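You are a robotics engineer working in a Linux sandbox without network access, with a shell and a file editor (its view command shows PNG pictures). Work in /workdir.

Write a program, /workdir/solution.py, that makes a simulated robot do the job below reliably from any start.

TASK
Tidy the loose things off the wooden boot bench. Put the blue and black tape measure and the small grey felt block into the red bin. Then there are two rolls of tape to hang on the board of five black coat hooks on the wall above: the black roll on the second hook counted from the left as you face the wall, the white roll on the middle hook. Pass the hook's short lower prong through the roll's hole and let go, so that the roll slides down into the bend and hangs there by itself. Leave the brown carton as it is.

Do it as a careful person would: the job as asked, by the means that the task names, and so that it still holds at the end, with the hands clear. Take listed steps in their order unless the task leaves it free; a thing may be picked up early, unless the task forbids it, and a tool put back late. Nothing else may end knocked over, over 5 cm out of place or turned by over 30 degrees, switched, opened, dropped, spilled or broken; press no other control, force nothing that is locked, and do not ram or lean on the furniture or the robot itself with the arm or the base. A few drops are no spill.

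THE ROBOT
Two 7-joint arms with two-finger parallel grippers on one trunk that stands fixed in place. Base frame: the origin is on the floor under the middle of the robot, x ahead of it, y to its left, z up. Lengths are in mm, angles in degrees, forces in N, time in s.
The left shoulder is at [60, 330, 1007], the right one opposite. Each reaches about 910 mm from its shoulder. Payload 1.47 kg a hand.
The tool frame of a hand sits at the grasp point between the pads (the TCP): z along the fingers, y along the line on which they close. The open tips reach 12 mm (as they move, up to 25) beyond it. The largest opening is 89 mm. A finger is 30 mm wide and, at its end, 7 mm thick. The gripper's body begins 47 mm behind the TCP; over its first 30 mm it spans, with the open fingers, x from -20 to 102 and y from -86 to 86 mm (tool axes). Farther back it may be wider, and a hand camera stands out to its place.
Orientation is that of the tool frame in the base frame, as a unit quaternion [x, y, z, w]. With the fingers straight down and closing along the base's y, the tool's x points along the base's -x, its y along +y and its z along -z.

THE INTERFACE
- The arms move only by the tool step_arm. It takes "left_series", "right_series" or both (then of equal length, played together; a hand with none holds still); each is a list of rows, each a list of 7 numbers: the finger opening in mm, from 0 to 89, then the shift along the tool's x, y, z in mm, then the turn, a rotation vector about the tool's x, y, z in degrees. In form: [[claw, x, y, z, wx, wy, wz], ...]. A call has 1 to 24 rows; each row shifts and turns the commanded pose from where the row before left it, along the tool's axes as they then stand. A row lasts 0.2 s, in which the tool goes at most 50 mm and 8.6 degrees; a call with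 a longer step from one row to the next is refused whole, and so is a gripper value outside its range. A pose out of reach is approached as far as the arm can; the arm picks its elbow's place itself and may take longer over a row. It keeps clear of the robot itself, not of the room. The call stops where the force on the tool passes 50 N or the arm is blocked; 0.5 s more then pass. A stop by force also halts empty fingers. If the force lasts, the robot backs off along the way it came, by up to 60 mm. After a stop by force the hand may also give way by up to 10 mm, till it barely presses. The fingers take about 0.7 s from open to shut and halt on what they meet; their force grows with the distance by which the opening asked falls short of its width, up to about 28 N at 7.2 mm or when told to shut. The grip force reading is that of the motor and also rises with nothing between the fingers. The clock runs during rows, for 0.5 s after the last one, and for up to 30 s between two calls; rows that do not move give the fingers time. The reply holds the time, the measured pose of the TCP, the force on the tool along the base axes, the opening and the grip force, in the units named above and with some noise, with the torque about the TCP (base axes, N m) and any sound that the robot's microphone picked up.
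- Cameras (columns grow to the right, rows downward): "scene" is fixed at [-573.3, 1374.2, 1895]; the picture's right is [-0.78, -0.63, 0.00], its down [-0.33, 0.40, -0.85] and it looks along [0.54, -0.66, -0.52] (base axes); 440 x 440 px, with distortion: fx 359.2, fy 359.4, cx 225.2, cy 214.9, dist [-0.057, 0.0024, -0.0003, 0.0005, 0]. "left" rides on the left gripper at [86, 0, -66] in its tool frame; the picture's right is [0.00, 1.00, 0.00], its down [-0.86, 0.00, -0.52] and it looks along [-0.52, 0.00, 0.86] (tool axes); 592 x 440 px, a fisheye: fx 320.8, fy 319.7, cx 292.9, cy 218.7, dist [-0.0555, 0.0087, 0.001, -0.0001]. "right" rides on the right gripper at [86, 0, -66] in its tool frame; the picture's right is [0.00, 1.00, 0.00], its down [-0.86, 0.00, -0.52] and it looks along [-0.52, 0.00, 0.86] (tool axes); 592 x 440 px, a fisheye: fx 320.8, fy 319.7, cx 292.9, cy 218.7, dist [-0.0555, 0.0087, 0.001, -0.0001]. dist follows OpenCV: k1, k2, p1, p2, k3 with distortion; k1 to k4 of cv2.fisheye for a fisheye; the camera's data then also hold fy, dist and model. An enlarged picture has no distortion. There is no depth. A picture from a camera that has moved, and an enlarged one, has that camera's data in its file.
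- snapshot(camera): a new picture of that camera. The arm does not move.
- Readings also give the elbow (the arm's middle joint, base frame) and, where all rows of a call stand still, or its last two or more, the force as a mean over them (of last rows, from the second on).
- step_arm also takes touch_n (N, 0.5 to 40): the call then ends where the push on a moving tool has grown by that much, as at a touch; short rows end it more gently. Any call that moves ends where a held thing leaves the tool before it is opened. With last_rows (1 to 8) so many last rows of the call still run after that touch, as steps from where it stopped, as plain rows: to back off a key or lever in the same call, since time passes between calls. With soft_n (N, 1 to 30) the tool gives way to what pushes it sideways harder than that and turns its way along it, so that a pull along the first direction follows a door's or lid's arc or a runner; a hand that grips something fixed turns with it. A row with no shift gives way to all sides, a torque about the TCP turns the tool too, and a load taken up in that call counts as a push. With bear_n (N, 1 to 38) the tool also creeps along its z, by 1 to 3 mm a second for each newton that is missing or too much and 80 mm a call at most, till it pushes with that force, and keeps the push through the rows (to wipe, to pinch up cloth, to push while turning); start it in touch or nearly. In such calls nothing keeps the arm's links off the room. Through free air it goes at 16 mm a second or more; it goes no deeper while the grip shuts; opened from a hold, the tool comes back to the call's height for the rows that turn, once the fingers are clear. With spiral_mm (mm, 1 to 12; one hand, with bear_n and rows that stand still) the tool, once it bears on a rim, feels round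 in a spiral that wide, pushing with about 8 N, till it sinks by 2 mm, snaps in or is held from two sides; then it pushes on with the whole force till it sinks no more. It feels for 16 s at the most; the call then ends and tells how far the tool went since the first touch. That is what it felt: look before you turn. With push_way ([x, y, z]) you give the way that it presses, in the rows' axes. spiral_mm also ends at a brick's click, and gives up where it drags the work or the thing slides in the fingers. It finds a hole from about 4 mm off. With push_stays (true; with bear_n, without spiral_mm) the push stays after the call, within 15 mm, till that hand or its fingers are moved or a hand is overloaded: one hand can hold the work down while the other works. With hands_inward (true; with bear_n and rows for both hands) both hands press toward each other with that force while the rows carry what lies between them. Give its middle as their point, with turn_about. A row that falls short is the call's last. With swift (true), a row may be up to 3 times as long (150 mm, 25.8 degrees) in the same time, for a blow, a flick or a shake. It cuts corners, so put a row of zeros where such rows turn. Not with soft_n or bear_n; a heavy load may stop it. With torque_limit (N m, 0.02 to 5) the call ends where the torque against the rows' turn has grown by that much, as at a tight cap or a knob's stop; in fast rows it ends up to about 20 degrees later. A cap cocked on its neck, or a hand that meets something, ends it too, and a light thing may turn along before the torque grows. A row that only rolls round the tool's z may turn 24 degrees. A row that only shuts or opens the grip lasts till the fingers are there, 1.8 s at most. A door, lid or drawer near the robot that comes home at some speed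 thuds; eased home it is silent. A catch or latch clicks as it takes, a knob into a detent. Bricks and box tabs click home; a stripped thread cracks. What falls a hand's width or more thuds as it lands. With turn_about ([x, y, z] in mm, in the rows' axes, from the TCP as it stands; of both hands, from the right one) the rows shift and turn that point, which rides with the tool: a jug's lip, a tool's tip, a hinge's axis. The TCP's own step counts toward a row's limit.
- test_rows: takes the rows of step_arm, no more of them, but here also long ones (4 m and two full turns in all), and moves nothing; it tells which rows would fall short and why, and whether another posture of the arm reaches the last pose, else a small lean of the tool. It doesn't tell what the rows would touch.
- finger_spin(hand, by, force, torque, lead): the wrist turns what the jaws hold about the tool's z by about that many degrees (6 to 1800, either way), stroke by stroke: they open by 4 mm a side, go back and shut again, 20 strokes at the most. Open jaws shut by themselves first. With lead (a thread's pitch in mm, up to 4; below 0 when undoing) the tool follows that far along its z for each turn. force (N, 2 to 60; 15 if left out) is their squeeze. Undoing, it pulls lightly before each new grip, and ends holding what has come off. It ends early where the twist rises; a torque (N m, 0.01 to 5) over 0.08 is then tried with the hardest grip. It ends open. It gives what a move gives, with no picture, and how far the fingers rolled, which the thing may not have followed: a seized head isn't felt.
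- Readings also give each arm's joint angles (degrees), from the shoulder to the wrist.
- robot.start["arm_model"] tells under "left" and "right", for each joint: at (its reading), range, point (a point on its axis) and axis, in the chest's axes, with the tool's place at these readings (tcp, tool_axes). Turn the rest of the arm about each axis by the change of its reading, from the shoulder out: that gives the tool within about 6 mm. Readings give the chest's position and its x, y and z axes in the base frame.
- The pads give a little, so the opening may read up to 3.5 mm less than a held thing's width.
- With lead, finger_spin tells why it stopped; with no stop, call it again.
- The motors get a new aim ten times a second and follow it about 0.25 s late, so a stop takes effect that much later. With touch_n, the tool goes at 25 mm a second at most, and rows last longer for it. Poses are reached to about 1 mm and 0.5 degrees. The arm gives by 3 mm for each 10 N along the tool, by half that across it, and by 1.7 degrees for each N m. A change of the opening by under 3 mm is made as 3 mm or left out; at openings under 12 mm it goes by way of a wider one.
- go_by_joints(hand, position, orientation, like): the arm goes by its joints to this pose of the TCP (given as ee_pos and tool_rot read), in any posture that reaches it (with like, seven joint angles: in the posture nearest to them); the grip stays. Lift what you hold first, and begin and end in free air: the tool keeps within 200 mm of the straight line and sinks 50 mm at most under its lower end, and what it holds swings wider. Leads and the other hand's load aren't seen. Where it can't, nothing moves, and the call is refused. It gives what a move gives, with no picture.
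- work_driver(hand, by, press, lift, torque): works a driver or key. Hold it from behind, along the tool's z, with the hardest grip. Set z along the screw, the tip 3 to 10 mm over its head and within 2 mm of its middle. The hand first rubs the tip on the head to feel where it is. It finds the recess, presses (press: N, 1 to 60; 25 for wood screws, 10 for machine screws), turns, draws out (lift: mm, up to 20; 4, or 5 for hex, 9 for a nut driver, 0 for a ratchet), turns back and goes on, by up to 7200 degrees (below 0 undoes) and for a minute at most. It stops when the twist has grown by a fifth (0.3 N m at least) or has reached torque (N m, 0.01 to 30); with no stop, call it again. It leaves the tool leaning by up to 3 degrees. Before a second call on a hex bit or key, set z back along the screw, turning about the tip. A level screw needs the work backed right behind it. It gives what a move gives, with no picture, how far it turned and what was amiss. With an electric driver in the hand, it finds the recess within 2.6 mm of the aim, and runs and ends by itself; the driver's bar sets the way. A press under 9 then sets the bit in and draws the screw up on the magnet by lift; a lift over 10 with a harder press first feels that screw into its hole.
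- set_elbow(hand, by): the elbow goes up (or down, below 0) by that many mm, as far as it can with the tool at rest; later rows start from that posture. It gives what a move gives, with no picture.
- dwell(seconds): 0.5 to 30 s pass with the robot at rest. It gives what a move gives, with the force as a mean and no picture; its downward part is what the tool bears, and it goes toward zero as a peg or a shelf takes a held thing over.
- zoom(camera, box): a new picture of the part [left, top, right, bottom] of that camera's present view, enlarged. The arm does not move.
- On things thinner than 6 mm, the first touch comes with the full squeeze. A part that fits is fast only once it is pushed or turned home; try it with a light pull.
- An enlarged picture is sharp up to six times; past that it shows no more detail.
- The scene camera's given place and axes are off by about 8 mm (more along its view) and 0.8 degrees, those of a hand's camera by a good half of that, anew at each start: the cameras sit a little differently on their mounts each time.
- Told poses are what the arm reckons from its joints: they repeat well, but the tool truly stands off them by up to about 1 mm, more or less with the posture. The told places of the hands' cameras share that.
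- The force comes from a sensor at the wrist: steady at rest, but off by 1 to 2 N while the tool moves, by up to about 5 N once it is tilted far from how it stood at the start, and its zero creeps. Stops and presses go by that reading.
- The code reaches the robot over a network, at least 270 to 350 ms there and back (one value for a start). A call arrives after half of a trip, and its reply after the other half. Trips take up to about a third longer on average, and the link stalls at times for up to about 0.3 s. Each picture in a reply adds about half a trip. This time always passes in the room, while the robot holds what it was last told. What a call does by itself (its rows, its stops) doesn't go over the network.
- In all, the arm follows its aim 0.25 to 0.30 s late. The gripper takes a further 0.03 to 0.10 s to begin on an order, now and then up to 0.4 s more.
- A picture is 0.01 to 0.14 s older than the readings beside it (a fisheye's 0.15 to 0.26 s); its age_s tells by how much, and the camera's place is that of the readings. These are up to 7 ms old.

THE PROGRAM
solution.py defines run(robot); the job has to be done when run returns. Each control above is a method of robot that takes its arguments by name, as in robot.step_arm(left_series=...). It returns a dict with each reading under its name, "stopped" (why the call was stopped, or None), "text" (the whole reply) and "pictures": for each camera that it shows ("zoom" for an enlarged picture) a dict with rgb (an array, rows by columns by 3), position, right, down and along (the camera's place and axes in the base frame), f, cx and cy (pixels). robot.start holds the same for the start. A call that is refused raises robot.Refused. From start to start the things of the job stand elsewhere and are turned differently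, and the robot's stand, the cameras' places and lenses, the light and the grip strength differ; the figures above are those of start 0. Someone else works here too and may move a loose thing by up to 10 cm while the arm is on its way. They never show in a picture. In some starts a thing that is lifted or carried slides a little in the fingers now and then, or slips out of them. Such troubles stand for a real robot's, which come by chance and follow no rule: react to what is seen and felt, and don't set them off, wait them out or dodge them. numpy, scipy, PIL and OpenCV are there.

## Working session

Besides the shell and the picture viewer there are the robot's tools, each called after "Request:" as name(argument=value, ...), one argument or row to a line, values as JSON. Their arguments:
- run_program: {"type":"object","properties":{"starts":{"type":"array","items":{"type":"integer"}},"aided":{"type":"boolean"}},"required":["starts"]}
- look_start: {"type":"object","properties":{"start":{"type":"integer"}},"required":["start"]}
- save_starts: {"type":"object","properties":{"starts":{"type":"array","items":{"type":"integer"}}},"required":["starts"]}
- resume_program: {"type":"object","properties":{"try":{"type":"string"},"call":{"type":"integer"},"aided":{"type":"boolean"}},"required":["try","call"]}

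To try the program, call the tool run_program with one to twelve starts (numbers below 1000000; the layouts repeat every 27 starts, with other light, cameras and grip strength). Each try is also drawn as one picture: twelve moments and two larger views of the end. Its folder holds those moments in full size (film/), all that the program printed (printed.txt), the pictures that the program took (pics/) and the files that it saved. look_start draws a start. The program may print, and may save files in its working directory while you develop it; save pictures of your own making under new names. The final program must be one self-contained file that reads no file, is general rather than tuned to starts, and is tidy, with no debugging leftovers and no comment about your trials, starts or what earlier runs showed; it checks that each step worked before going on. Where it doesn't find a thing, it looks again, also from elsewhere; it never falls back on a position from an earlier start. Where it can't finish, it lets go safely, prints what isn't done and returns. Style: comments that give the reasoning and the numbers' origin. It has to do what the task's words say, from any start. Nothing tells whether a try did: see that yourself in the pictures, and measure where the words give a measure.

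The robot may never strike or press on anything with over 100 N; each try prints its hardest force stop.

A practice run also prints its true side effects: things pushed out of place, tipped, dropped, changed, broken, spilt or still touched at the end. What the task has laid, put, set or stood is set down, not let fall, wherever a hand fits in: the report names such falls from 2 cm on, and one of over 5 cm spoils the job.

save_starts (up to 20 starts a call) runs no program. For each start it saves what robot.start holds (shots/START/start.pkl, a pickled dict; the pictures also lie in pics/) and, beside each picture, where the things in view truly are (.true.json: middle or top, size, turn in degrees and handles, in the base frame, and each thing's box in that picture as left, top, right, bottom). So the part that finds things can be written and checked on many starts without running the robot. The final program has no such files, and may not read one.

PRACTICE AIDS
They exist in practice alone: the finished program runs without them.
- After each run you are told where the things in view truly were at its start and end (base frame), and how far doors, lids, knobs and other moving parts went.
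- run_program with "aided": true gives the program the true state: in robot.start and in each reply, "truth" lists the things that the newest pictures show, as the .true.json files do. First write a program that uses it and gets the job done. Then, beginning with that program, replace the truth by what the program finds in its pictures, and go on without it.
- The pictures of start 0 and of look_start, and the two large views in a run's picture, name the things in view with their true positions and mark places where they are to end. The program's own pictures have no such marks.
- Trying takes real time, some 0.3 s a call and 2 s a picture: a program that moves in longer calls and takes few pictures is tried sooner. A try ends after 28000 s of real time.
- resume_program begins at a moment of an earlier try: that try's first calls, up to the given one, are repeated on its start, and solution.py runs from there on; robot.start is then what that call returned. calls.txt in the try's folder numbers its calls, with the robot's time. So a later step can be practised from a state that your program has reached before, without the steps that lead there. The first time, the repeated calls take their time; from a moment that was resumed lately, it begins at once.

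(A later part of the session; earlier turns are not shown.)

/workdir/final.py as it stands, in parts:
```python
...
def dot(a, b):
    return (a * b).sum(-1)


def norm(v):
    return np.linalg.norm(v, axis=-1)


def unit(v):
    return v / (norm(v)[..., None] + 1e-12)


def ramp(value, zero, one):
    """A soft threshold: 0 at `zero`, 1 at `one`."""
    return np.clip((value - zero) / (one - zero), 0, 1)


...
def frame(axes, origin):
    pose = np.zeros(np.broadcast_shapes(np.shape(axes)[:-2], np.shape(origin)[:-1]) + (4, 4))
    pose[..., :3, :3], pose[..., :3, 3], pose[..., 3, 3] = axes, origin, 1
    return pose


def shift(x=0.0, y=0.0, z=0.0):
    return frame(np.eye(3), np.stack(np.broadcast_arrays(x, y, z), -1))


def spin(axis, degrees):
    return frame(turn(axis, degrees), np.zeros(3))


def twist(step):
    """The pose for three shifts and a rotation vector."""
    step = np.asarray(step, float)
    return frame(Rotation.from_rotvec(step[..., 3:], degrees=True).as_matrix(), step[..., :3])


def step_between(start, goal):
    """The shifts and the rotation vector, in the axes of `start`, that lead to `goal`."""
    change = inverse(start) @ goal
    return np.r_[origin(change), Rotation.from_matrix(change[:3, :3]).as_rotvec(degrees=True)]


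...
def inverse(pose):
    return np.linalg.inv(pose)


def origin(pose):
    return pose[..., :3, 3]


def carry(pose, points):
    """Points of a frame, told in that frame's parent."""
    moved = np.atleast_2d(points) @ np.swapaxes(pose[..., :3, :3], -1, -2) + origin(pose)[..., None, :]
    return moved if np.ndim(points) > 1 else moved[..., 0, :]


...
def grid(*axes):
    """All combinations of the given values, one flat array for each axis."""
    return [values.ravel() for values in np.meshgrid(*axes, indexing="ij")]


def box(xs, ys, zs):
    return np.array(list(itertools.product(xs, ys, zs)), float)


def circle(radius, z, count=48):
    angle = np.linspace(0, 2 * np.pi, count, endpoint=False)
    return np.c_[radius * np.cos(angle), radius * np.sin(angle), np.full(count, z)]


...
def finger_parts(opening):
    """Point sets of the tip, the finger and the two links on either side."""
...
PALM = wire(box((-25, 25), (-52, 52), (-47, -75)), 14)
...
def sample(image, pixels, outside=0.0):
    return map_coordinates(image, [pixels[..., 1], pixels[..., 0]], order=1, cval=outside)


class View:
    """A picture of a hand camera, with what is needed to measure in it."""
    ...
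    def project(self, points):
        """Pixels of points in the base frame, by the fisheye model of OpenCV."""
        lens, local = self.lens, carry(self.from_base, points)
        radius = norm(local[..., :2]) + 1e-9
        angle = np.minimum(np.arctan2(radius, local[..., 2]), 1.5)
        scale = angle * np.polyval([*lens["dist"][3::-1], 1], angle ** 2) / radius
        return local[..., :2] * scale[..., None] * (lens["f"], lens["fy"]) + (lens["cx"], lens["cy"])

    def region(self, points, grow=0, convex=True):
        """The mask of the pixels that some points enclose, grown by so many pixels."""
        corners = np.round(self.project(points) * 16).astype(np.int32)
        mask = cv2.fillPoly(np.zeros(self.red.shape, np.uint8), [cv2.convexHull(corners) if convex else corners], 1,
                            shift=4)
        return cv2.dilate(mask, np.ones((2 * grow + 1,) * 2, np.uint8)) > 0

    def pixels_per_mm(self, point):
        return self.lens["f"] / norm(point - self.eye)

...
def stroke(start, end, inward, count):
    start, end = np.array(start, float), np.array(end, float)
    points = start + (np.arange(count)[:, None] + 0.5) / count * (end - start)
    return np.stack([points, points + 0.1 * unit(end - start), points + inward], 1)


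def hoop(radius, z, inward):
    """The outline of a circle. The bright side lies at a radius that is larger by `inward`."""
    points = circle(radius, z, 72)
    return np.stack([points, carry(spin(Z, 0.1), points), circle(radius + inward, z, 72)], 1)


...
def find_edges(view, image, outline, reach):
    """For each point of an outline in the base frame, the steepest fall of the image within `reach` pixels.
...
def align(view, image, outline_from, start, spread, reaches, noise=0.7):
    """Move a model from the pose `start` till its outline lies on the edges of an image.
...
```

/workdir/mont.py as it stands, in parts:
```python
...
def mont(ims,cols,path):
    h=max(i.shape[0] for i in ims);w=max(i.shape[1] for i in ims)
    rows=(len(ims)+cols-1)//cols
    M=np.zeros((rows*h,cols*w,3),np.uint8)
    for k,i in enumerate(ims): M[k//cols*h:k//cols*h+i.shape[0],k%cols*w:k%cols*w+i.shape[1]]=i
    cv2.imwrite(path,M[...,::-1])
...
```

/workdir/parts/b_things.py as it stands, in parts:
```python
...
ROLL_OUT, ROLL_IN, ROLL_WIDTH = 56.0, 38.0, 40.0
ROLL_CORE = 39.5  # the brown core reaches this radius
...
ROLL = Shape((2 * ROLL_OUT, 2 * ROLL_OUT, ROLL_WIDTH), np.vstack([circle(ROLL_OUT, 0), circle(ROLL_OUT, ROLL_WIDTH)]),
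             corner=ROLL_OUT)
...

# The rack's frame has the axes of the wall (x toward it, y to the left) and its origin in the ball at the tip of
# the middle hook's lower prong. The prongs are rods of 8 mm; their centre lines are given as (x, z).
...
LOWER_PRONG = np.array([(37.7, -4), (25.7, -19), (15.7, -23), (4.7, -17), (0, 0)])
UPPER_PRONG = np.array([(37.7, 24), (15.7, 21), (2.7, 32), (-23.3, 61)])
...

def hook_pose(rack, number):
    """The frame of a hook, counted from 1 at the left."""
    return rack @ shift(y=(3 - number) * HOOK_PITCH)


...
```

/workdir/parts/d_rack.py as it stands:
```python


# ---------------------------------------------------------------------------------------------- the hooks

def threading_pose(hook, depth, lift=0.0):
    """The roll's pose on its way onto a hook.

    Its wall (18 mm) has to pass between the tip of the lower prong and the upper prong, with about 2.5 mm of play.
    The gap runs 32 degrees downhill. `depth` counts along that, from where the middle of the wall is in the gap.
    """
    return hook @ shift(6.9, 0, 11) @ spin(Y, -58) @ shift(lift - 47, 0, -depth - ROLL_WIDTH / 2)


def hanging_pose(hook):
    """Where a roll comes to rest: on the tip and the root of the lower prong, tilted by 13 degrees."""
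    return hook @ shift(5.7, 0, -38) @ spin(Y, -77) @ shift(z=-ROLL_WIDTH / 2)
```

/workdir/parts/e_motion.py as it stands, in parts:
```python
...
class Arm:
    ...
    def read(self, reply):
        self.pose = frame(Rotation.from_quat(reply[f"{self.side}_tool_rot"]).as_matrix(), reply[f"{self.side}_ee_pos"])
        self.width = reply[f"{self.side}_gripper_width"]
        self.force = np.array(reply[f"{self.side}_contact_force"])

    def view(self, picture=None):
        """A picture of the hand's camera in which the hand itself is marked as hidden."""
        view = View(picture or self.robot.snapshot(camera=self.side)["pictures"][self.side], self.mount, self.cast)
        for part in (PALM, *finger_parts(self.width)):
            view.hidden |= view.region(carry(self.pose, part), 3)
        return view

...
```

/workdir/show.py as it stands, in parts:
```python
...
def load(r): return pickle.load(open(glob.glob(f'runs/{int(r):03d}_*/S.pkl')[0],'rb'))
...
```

```bash
cd /workdir && ls runs && cat mont.py && python - <<'E'
import pickle,cv2
from mont import mont
S=pickle.load(open('runs/013_start1/S.pkl','rb'))
print(len(S))
ims=[]
for k in (8,10,11,12,14,15):
    im=S[k]['p']['rgb'].copy();cv2.putText(im,f'{k}',(10,30),0,1,(255,255,0),2);ims.append(im)
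mont(ims,3,'view/a.png')
for t in S[11]['truth']: print(t)
E
```

```text
002_start1
004_start1
005_start1
006_start1
007_start1
008_start1
009_start1
010_start1
011_start1
012_start1
013_start0
013_start1
import pickle,numpy as np,cv2,sys
def mont(ims,cols,path):
    h=max(i.shape[0] for i in ims);w=max(i.shape[1] for i in ims)
    rows=(len(ims)+cols-1)//cols
    M=np.zeros((rows*h,cols*w,3),np.uint8)
    for k,i in enumerate(ims): M[k//cols*h:k//cols*h+i.shape[0],k%cols*w:k%cols*w+i.shape[1]]=i
    cv2.imwrite(path,M[...,::-1])
if __name__=='__main__':
  for cam in ['scene','left']:
    ims=[]
    for s in range(20):
        d=pickle.load(open(f'shots/{s}/start.pkl','rb'))
        im=d['pictures'][cam]['rgb'].copy()
        cv2.putText(im,str(s),(10,30),0,1,(255,255,0),2)
        ims.append(im)
    mont(ims[:12],4,f'view/{cam}a.png');mont(ims[12:],4,f'view/{cam}b.png')
17
{'name': 'tape measure', 'centre': [524.0, -442.0, 497.0], 'size': [72.0, 32.0, 67.0], 'yaw': -36.0, 'tilt': 1, 'foot_top_z': [464.0, 531.0]}
{'name': 'parts bin', 'centre': [477.0, -421.0, 490.0], 'size': [150.0, 200.0, 60.0], 'yaw': -112.0, 'tilt': 0, 'foot_top_z': [460.0, 520.0]}
{'name': 'felt block', 'centre': [448.0, -414.0, 481.0], 'size': [70.0, 50.0, 35.0], 'yaw': 128.0, 'tilt': 0, 'foot_top_z': [464.0, 499.0]}
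{'name': 'tape roll', 'centre': [575.0, 241.0, 1536.0], 'size': [112.0, 112.0, 40.0], 'yaw': -89.0, 'tilt': 72, 'foot_top_z': [1472.0, 1600.0]}
{'name': 'second coat hooks hook', 'top': [645.0, 240.0, 1568.0], 'size': [8.0, 15.0], 'yaw': -90.0}
{'name': 'tape roll', 'centre': [590.0, 110.0, 480.0], 'size': [112.0, 112.0, 40.0], 'yaw': -90.0, 'tilt': 0, 'foot_top_z': [460.0, 500.0]}
{'name': 'third coat hooks hook', 'top': [645.0, 100.0, 1568.0], 'size': [8.0, 15.0], 'yaw': -90.0}
```

View /workdir/view/a.png

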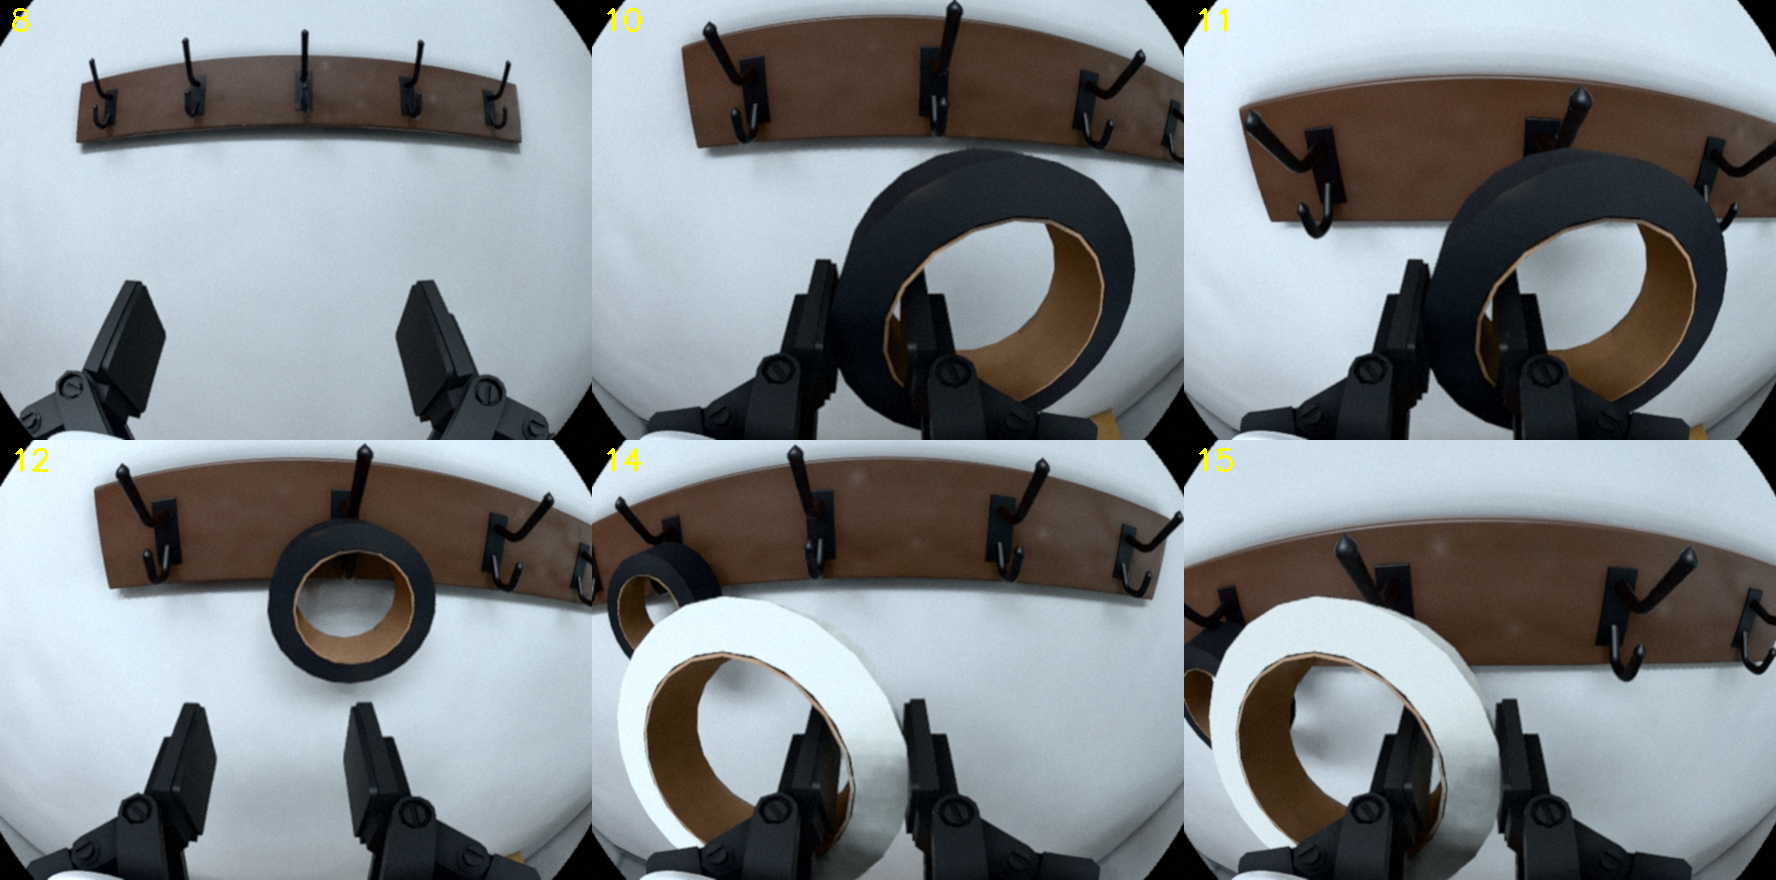

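```bash
cd /workdir && cat > tr.py <<'E'
import pickle,time,sys,glob
for f in ['a_geometry','b_things','c_vision','d_rack']: exec(open(f'parts/{f}.py').read())
from mont import mont
np.set_printoptions(precision=2,suppress=True,linewidth=200)
def L(name): return pickle.load(open(glob.glob(f'runs/{name}*/S.pkl')[-1],'rb'))
def mk(s):
    v=View(s['p'],s['mount'],s['cast'])
    for part in [PALM,*finger_parts(s['w'])]: v.hidden|=v.region(carry(s['tool'],part),3)
    return v
def true_rack(S):
    for s in S:
        for t in s['truth']:
            if 'third' in t['name']: return shift(*t['top'])@spin(Z,t['yaw']+90)@shift(-5.7,0,-32)
def big(v,k=4): return cv2.resize((np.clip(v.lens['rgb']/255.,0,1)**0.55*255).astype(np.uint8),None,fx=k,fy=k,interpolation=cv2.INTER_CUBIC)
def dots(im,px,c,k=4,r=1):
    for p in px: cv2.circle(im,tuple(np.round((p+.5)*k-.5).astype(int).tolist()),r,c,-1)
def crop(im,v,pt,w,h,k=4):
    c=((v.project(pt)+.5)*k).astype(int);return cv2.getRectSubPix(im,(w,h),(float(c[0]),float(c[1])))
E
python - <<'E'
exec(open('/workdir/tr.py').read())
S=L('013_start1');R=true_rack(S);ims=[]
for k,hs in((10,(1,2,3)),(11,(1,)),(14,(3,4,5)),(15,(4,))):
    v=mk(S[k]);im=big(v)
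    for h in hs:
        H=hook_pose(R,h)
        for P in (LOWER_PRONG,UPPER_PRONG): dots(im,v.project(carry(H,np.c_[P[:,0],0*P[:,0],P[:,1]])),(255,0,0),r=3)
        dots(im,v.project(carry(H,box((37.7,),(-11,11),(-19,35)))),(0,255,0),r=2)
        ims.append(crop(im,v,carry(H,np.array([10,0,20.])),450,600))
mont(ims,4,'view/a.png')
E
```

```text
(no output)
```

View /workdir/view/a.png

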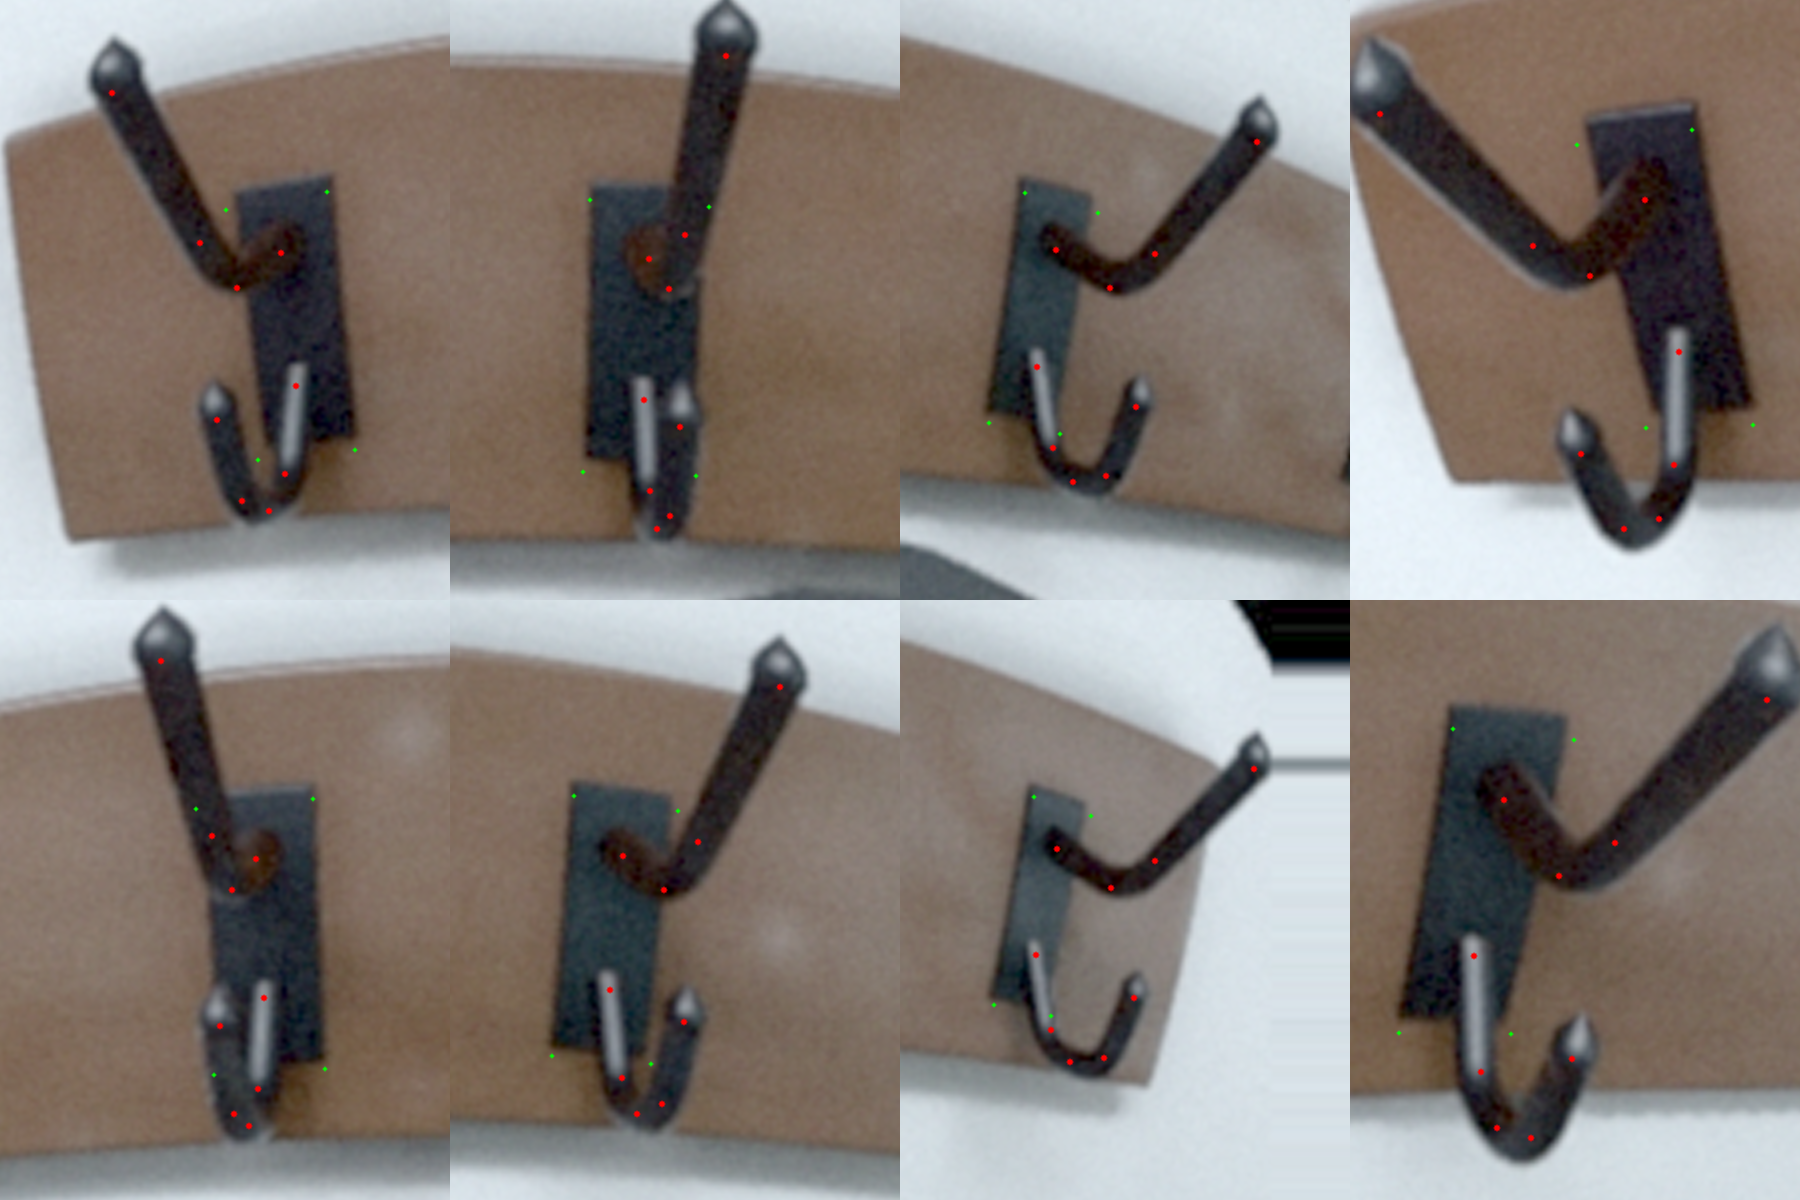

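```bash
cd /workdir && cat > hb.py <<'E'
exec(open('/workdir/tr.py').read())
from scipy.optimize import least_squares
def slab_outline(low, high, eye, spacing):
    edges = []
    for axis, other in ((1, 2), (2, 1)):
        for side, inward in ((low, 1), (high, -1)):
            start, end = np.array([low, high], float)
            start[axis] = end[axis] = side[axis]
            start[0] = end[0] = high[0] if (side[axis] - eye[axis]) * inward > 0 else low[0]
            edges.append(stroke(start, end, inward * np.eye(3)[axis], int((high[other] - low[other]) / spacing)))
    return np.vstack(edges)
P0=np.r_[(LOWER_PRONG+(0,2.5)).ravel(), (np.array([(37.7,24),(24,20.5),(13,22.5),(2.7,32),(-23.3,61)])+(0,2.5)).ravel(), 37.7,11,-16.5,37.5, 4.0, 350,-33,57]
def parts(P):
    lo=P[:10].reshape(-1,2);up=P[10:20].reshape(-1,2);px,pw,pz0,pz1,r,bw,bz0,bz1=P[20:]
    rods=np.vstack([stroke((a[0],0,a[1]),(b[0],0,b[1]),0*X,n) for line,ns in((lo,(5,3,4,4)),(up,(4,3,4,10))) for (a,b),n in zip(itertools.pairwise(line),ns)])
    return rods[:,0],unit(rods[:,1]-rods[:,0]),r,(np.array([px,-pw,pz0]),np.array([40.7,pw,pz1])),(np.array([40.7,-bw,bz0]),np.array([60.7,bw,bz1]))
def outline(P,eye,fixeye):
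    C,W,r,pl,bd=parts(P);O=[];K=[]
    for n in range(5):
        off=(2-n)*140*Y;e=eye-off
        side=r*unit(np.cross(W,C-e))
        o=np.vstack([np.stack([C+s,C+s+.1*W,C],1) for s in(side,-side)]+[slab_outline(*pl,fixeye-off,1e9) if 0 else slab2(*pl,fixeye-off,(12,5))])
        rays=unit(o[:,0]+2.5*unit(o[:,0]-o[:,2])-e)
        k=norm(np.cross(rays[:,None],C-e)).min(1)>r+1
        hit=e+rays*((pl[0][0]-e[0])/rays[:,:1])
        k&=((hit<pl[0]-1)|(hit>pl[1]+1))[:,1:].any(1)
        O.append(o+off);K.append(k)
    b=slab2(*bd,fixeye,(8,40));O.append(b);K.append(np.ones(len(b),bool))
    return np.vstack(O),np.concatenate(K)
def slab2(low,high,eye,counts):
    edges = []
    for axis, count in zip((1, 2),counts):
        for side, inward in ((low, 1), (high, -1)):
            start, end = np.array([low, high], float)
            start[axis] = end[axis] = side[axis]
            start[0] = end[0] = high[0] if (side[axis] - eye[axis]) * inward > 0 else low[0]
            edges.append(stroke(start, end, inward * np.eye(3)[axis], count))
    return np.vstack(edges)
def bundle(items,P=P0):
    V=[];
    for s,R in items:
        v=mk(s)
        for t in s['truth']:
            if t['name']=='tape roll' and t['centre'][2]>1000:
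                tl=t['tilt'];pose=shift(*t['centre'])@frame(R[:3,:3],0*X)@spin(Y,-tl)@shift(z=-20)
                v.hidden|=v.region(carry(pose,ROLL.hull),8)
        V.append((v,R,-np.log(v.red+10)))
    x=np.r_[P,np.zeros(6*len(V))];n=len(P)
    for reach in (8,5,3,3,2):
        D=[]
        for i,(v,R,im) in enumerate(V):
            pose=R@twist(x[n+6*i:n+6*i+6]);fe=carry(inverse(R),v.eye);o,k=outline(x[:n],carry(inverse(pose),v.eye),fe)
            e,nm,st=find_edges(v,im,carry(pose,o),reach);k&=st>.25;D.append((k,e[k],nm[k],fe))
        def res(x):
            r=[(x[:n]-P)/3]
            for i,((v,R,im),(k,e,nm,fe)) in enumerate(zip(V,D)):
                d=x[n+6*i:n+6*i+6];pose=R@twist(d);o,_=outline(x[:n],carry(inverse(pose),v.eye),fe)
                r+=[dot(v.project(carry(pose,o[k,0]))-e,nm)/.5,d/(1,1,1,.2,.2,.2)]
            return np.concatenate(r)
        sol=least_squares(res,x,loss='soft_l1',max_nfev=6);x=sol.x
        print(reach,np.median(np.abs(sol.fun))*.5,len(sol.fun))
    print(x[:10].reshape(-1,2).round(1).tolist(),x[10:20].reshape(-1,2).round(1).tolist(),x[20:n]);print(x[n:].reshape(-1,6))
    return x,V,D
if __name__=='__main__':
    S=L('013_start1');R=true_rack(S)
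    x,V,D=bundle([(S[k],R) for k in(8,10,11,12,14,15,16)])
    n=len(P0);ims=[];np.save('view/P.npy',x[:n])
    for i,hs in((1,(1,2,3)),(2,(1,)),(4,(3,4,5)),(5,(4,))):
        v,R,_=V[i];im=big(v);pose=R@twist(x[n+6*i:n+6*i+6]);o,k=outline(x[:n],carry(inverse(pose),v.eye),D[i][3])
        dots(im,v.project(carry(pose,o[k,0])),(255,0,0),r=2)
        for h in hs: ims.append(crop(im,v,carry(hook_pose(R,h),np.array([10,0,20.])),450,600))
    mont(ims,4,'view/a.png')
E
time python hb.py
```

```text
8 0.5659954520476491 2105
5 0.33671713871517106 2142
3 0.31711527489180424 2133
3 0.3234278610948412 2171
2 0.31056878248053443 2194
[[38.7, -13.9], [22.2, -22.2], [14.5, -22.4], [3.9, -17.5], [-0.5, 2.4]] [[37.5, 27.2], [22.1, 23.5], [12.2, 23.8], [4.2, 29.0], [-23.9, 63.3]] [ 40.03  10.42 -17.21  37.94   3.18 346.88 -33.42  62.83]
[[ 0.5  -0.63  1.12  0.08  0.74 -0.13]
 [ 0.48 -0.19  0.03  0.06  0.04 -0.1 ]
 [ 0.34  0.13 -0.42  0.04  0.53 -0.13]
 [ 0.29 -0.66 -0.03  0.06  0.07 -0.1 ]
 [ 1.2  -0.13 -0.62  0.04 -0.03 -0.13]
 [ 0.99 -0.43 -0.82 -0.05  0.67 -0.07]
 [ 1.42  0.12 -0.37  0.05 -0.1  -0.09]]
real	0m22.972s
user	0m24.773s
sys	0m0.230s
```

View /workdir/view/a.png

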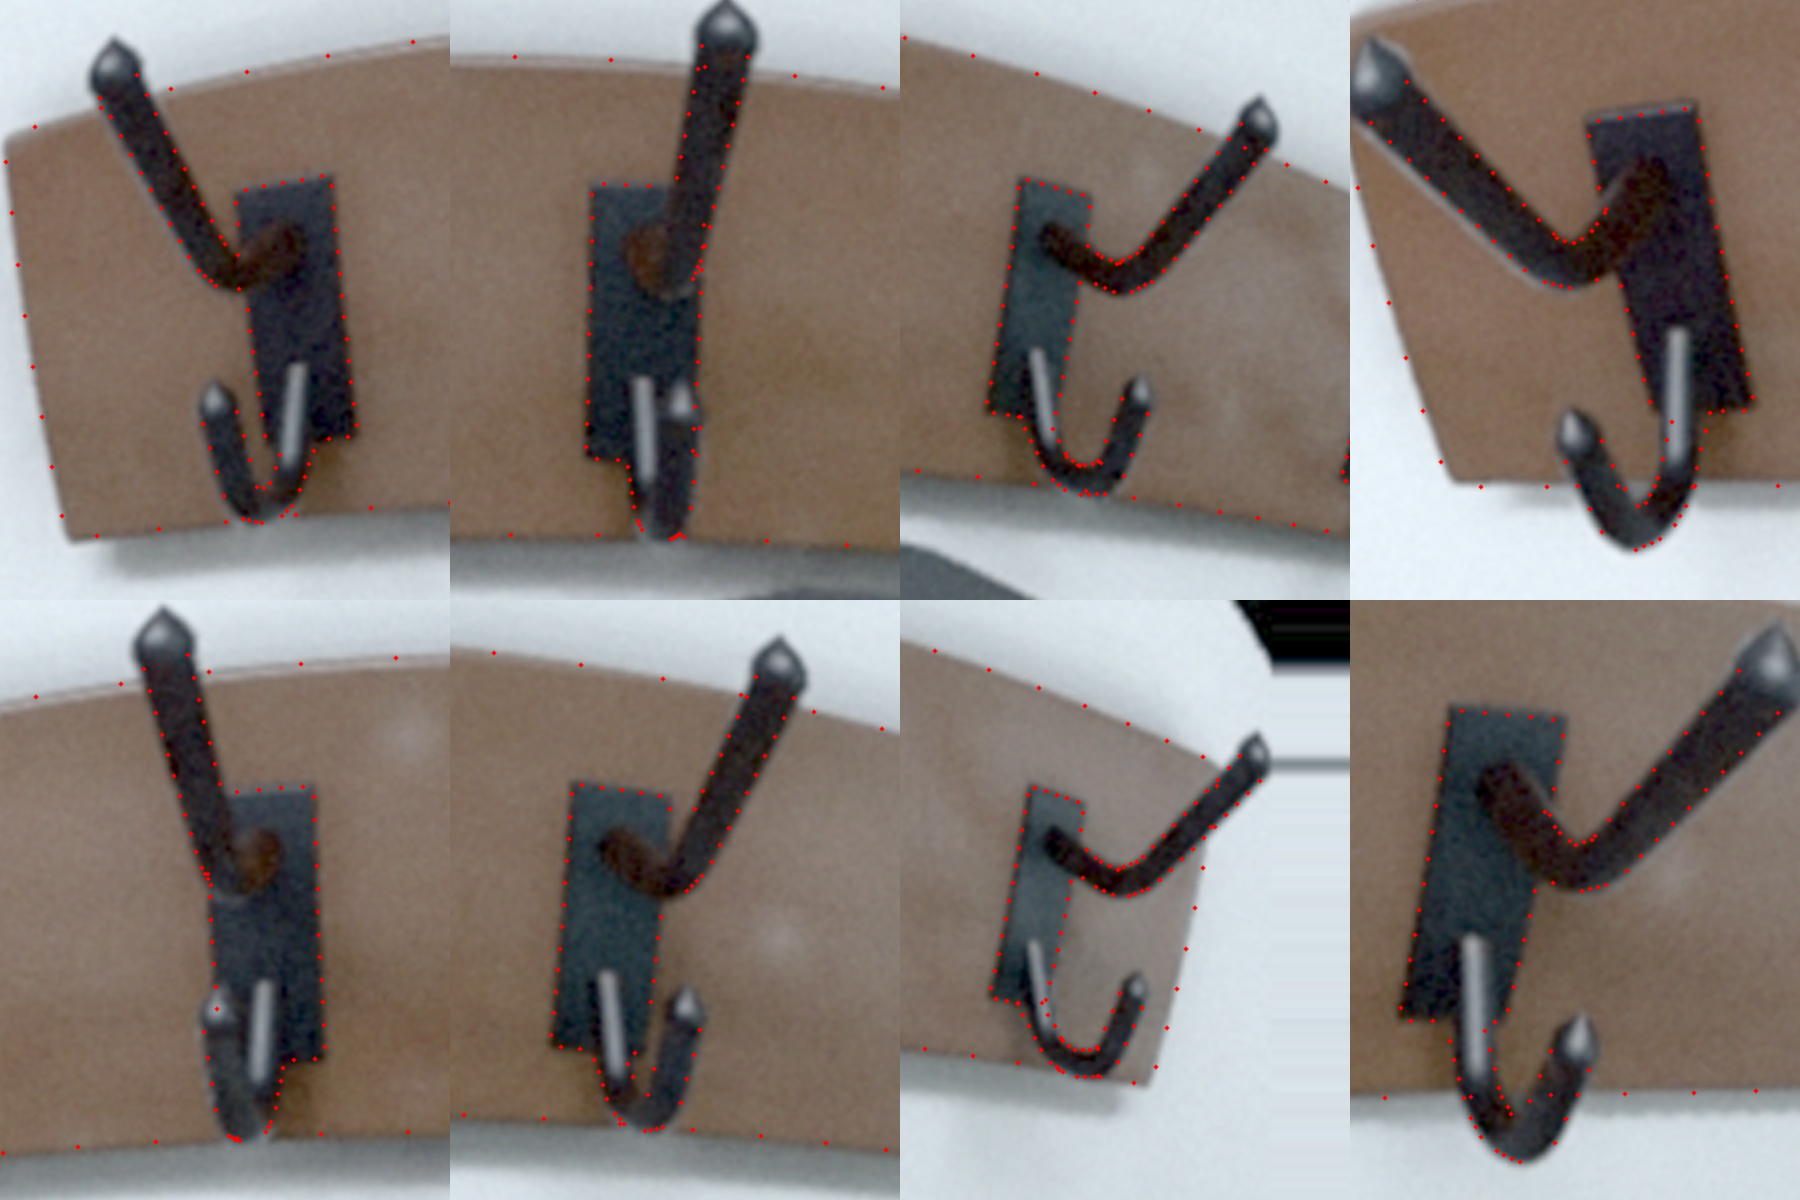

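```bash
cd /workdir && python - <<'E'
import re
s=open('parts/b_things.py').read()
a=s.index("# The rack's frame");b=s.index("def hook_pose")
s=s[:a]+'''# The rack's frame has the axes of the wall (x toward it, y to the left) and its origin at the tip of the middle
# hook's lower prong. The prongs are round rods; their centre lines are given as (x, z).
HOOK_PITCH, ROD = 140.0, 3.5
PRONGS = ([(38.7, -13.9), (22.2, -22.2), (14.5, -22.4), (3.9, -17.5), (-0.5, 2.4)],
          [(37.5, 27.2), (22.1, 23.5), (12.2, 23.8), (4.2, 29.0), (-23.9, 63.3)])
PLATE = np.array([(40.0, -10.6, -17.3), (41.0, 10.6, 38.0)])   # its lowest and highest corner
BOARD = np.array([(41.0, -345.0, -33.0), (61.0, 345.0, 62.0)])


'''+s[b:]
open('parts/b_things.py','w').write(s)
s=open('parts/d_rack.py').read()
a=s.index("def threading_pose")
s=s[:a]+'''def slab_outline(slab, eye, spacing):
    """The outline of a flat box on the wall: its front edges, or its back edges where a side face shows."""
    (low, high), edges = slab, []
    for axis, (side, inward) in itertools.product((1, 2), ((low, 1), (high, -1))):
        start, end = slab.copy()
        start[axis] = end[axis] = side[axis]
        start[0] = end[0] = high[0] if (side[axis] - eye[axis]) * inward > 0 else low[0]
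        edges.append(stroke(start, end, inward * np.eye(3)[axis], int(norm(end - start) / spacing)))
    return np.vstack(edges)


def hook_outline(eye):
    """The outline of one hook: that of its plate and its rods, as far as they don't cover one another."""
    rods = np.vstack([stroke((a[0], 0, a[1]), (b[0], 0, b[1]), 0, int(norm(np.subtract(a, b)) / 2.5))
                      for prong in PRONGS for a, b in itertools.pairwise(prong)])
    middle, further = rods[:, 0], rods[:, 1]
    aside = ROD * unit(np.cross(further - middle, middle - eye))
    outline = np.vstack([slab_outline(PLATE, eye, 3),
                         *(np.stack([middle + side, further + side, middle], 1) for side in (aside, -aside))])
    rays = unit(outline[:, 0] + 2.5 * unit(outline[:, 0] - outline[:, 2]) - eye)  # these pass just outside
    past_rods = norm(np.cross(rays[:, None], middle - eye)).min(1) > ROD + 1
    hits = eye + rays * (PLATE[0, 0] - eye[0]) / rays[:, :1]
    return outline[past_rods & ((hits < PLATE[0] - 1) | (hits > PLATE[1] + 1))[:, 1:].any(1)]


def refit_rack(view, rack, doubt):
    """The rack's frame, fitted to the hooks from a guess that is off by `doubt` mm at most.

    Also returns, for each hook, the share of its outline that is found in the picture.
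    """
    def outlines(eye):
        return [hook_outline(eye - place) + place for place in HOOK_PITCH * np.arange(2, -3, -1)[:, None] * Y]

    darkness = -np.log(view.red + 20)  # in red light the brown board stands out best from both wall and hooks
    reach = max(doubt * view.pixels_per_mm(origin(rack)), 4)
    rack, _ = align(view, darkness, lambda eye: np.vstack(outlines(eye)), rack, (doubt, doubt, doubt, 0, 0, 0.7),
                    (reach, 0.7 * reach + 1, 0.4 * reach + 1, 3, 2))
    shares = []
    for outline in outlines(carry(inverse(rack), view.eye)):
        edges, _, strength = find_edges(view, darkness, carry(rack, outline), 3)
        shares.append(np.mean((strength > 0.2) & (norm(edges - view.project(carry(rack, outline[:, 0]))) < 1.3)))
    return rack, np.array(shares)


def find_rack(view, wall):
    """The frame of the rack, or None, and how many of its hooks the view shows."""
    cell, (low, high) = 2.0, BOARD
    ys, zs = carry(inverse(wall), view.eye)[1] + np.arange(-900, 900, cell), np.arange(500, 1600, cell)
    pixels = view.project(carry(wall, np.c_[(*grid([low[0] - high[0]], ys, zs),)])).reshape(len(ys), len(zs), 2)
    shade = view.red / np.median(view.red[~view.hidden])  # the board has under 0.6 of the wall's red, a hook 0.2
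    y, z = (np.abs(offset) * cell for offset in np.indices((401, 81)) - np.array([200, 40])[:, None, None])
    middle = (low[2] + high[2]) / 2
    on_board = (y < high[1]) & (z < high[2] - middle)
    on_hook = (np.abs((y + 70) % HOOK_PITCH - 70) < PLATE[1, 1]) & (y < high[1]) & (z < 25)
    response = sum(cv2.filter2D(sample(image * ~view.hidden, pixels), -1, pattern, borderType=cv2.BORDER_CONSTANT)
                   for image, pattern in ((2 * ramp(shade, 0.75, 0.55) - 1, (on_board - 0.6 * ~on_board) / on_board.sum()),
                                          (ramp(shade, 0.3, 0.15), on_hook / on_hook.sum() - on_board / on_board.sum())))
    i, j = np.unravel_index(response.argmax(), response.shape)
    if response[i, j] < 0.8:
        return None, 0
    rack, shares = refit_rack(view, wall @ shift(-high[0], ys[i], zs[j] - middle), 10)
    return rack, (shares > 0.35).sum()


def refit_roll(view, guesses):
    """The pose of a roll that faces the camera, starting from the best of some guesses, and the fit's support.

    The card core is the only warm-coloured part of a roll, so the same test serves for black and for white.
    """
    core = ramp(view.warmth, 0.1, 0.6)
    pose = guesses[len(guesses) // 2]
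    eye = carry(inverse(pose), view.eye)
    rim = circle(ROLL_IN, ROLL_WIDTH, 36)
    far_side = dot(rim[:, :2], rim[:, :2] - eye[:2]) > 300  # where the inside of the core faces the camera
    lining = np.vstack([rim[far_side] - depth * Z for depth in (3, 12, 24, 36)])
    face = np.vstack([circle(radius, ROLL_WIDTH, 36) for radius in (42, 47)] + [circle(ROLL_IN, -8, 36)[far_side]])
    votes = (core - 0.5) * ~view.hidden
    scores = [sample(votes, view.project(carry(guesses, points))).mean(-1) for points in (lining, face)]
    pose = guesses[(scores[0] - scores[1]).argmax()]

    def outline(eye):
        back = hoop(ROLL_IN, 0, 1)
        crossing = back[:, 0] + (eye - back[:, 0]) * ROLL_WIDTH / eye[2]  # where the line of sight leaves the hole
        return np.vstack([hoop(ROLL_CORE, ROLL_WIDTH, -1), back[norm(crossing[:, :2]) < ROLL_IN - 3]])

    reach = 3 * view.pixels_per_mm(origin(pose))
    return align(view, core, outline, pose, (4, 4, 4, 4, 6, 0), (reach + 3, 0.6 * reach + 2, 4, 3))


'''+s[a:]
open('parts/d_rack.py','w').write(s)
E
cat > t3.py <<'E'
exec(open('/workdir/tr.py').read())
S=L('013_start1');R=true_rack(S);AX=threading_pose(R,0)[:3,:3]
t=time.time();r,n=find_rack(mk(S[8]),S[8]['wall']);print(step_between(R,r),n,time.time()-t)
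ims=[]
for k in (10,11,14,15):
    s=S[k];v=mk(s);held=s['load'][1];t0=time.time()
    tr=[t for t in s['truth'] if t['name']=='tape roll'];tr=min(tr,key=lambda t:norm(np.array(t['centre'])-origin(s['tool'])))
    a,d=grid(np.arange(-30,31,3),np.arange(-20,21,2))
    G=s['tool']@spin(Y,a)@held@shift(z=d)
    pose,sup=refit_roll(v,G)
    h=inverse(s['tool'])@pose
    im=big(v,2);dots(im,v.project(carry(pose,np.vstack([circle(ROLL_CORE,40),circle(38,0),circle(56,40),circle(56,0)]))),(255,0,0),k=2,r=2);ims.append(im)
    for o in [pose]: v.hidden|=v.region(carry(o,ROLL.hull),4)
    r,sh=refit_rack(v,R@shift(2,-3,2),5)
    e1=(carry(pose,20*Z)-tr['centre'])@AX;e2=(origin(r)-origin(R))@AX
    print(k,'roll',e1,'tilt',np.degrees(np.arccos(pose[2,2])).round(1),tr['tilt'],'sup',sup.round(2),'held',carry(h,20*Z),h[:3,2],'rack',e2,step_between(R,r)[5].round(2),sh,round(time.time()-t0,2))
mont(ims,2,'view/a.png')
E
python t3.py
```

```text
[ 0.56 -0.81  1.11  0.    0.   -0.06] 5 0.2112596035003662
10 roll [-0.31  0.55  0.35] tilt 71.7 72 sup 0.63 held [-2.7  43.03 16.22] [ 0.28 -0.03 -0.96] rack [ 0.29 -0.11 -0.35] -0.2 [0.99 0.96 0.97 0.49 0.  ] 0.06
11 roll [-0.5   0.09  0.59] tilt 71.6 72 sup 0.65 held [-2.95 42.79 16.02] [ 0.28 -0.03 -0.96] rack [ 0.2   0.05 -0.36] -0.14 [0.93 0.29 0.65 0.   0.  ] 0.06
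14 roll [-2.42  2.64 -5.32] tilt 60.0 61 sup 0.49 held [ -7.53 -48.21  15.33] [ 0.47  0.06 -0.88] rack [ 0.04 -0.23 -1.32] -0.11 [0.2  0.63 0.95 0.98 0.93] 0.07
15 roll [-2.16  2.49 -5.33] tilt 59.0 61 sup 0.43 held [ -7.17 -47.37  15.08] [ 0.49  0.04 -0.87] rack [ 0.1  -0.36 -1.27] -0.09 [0.   0.39 0.41 0.97 0.62] 0.07
```

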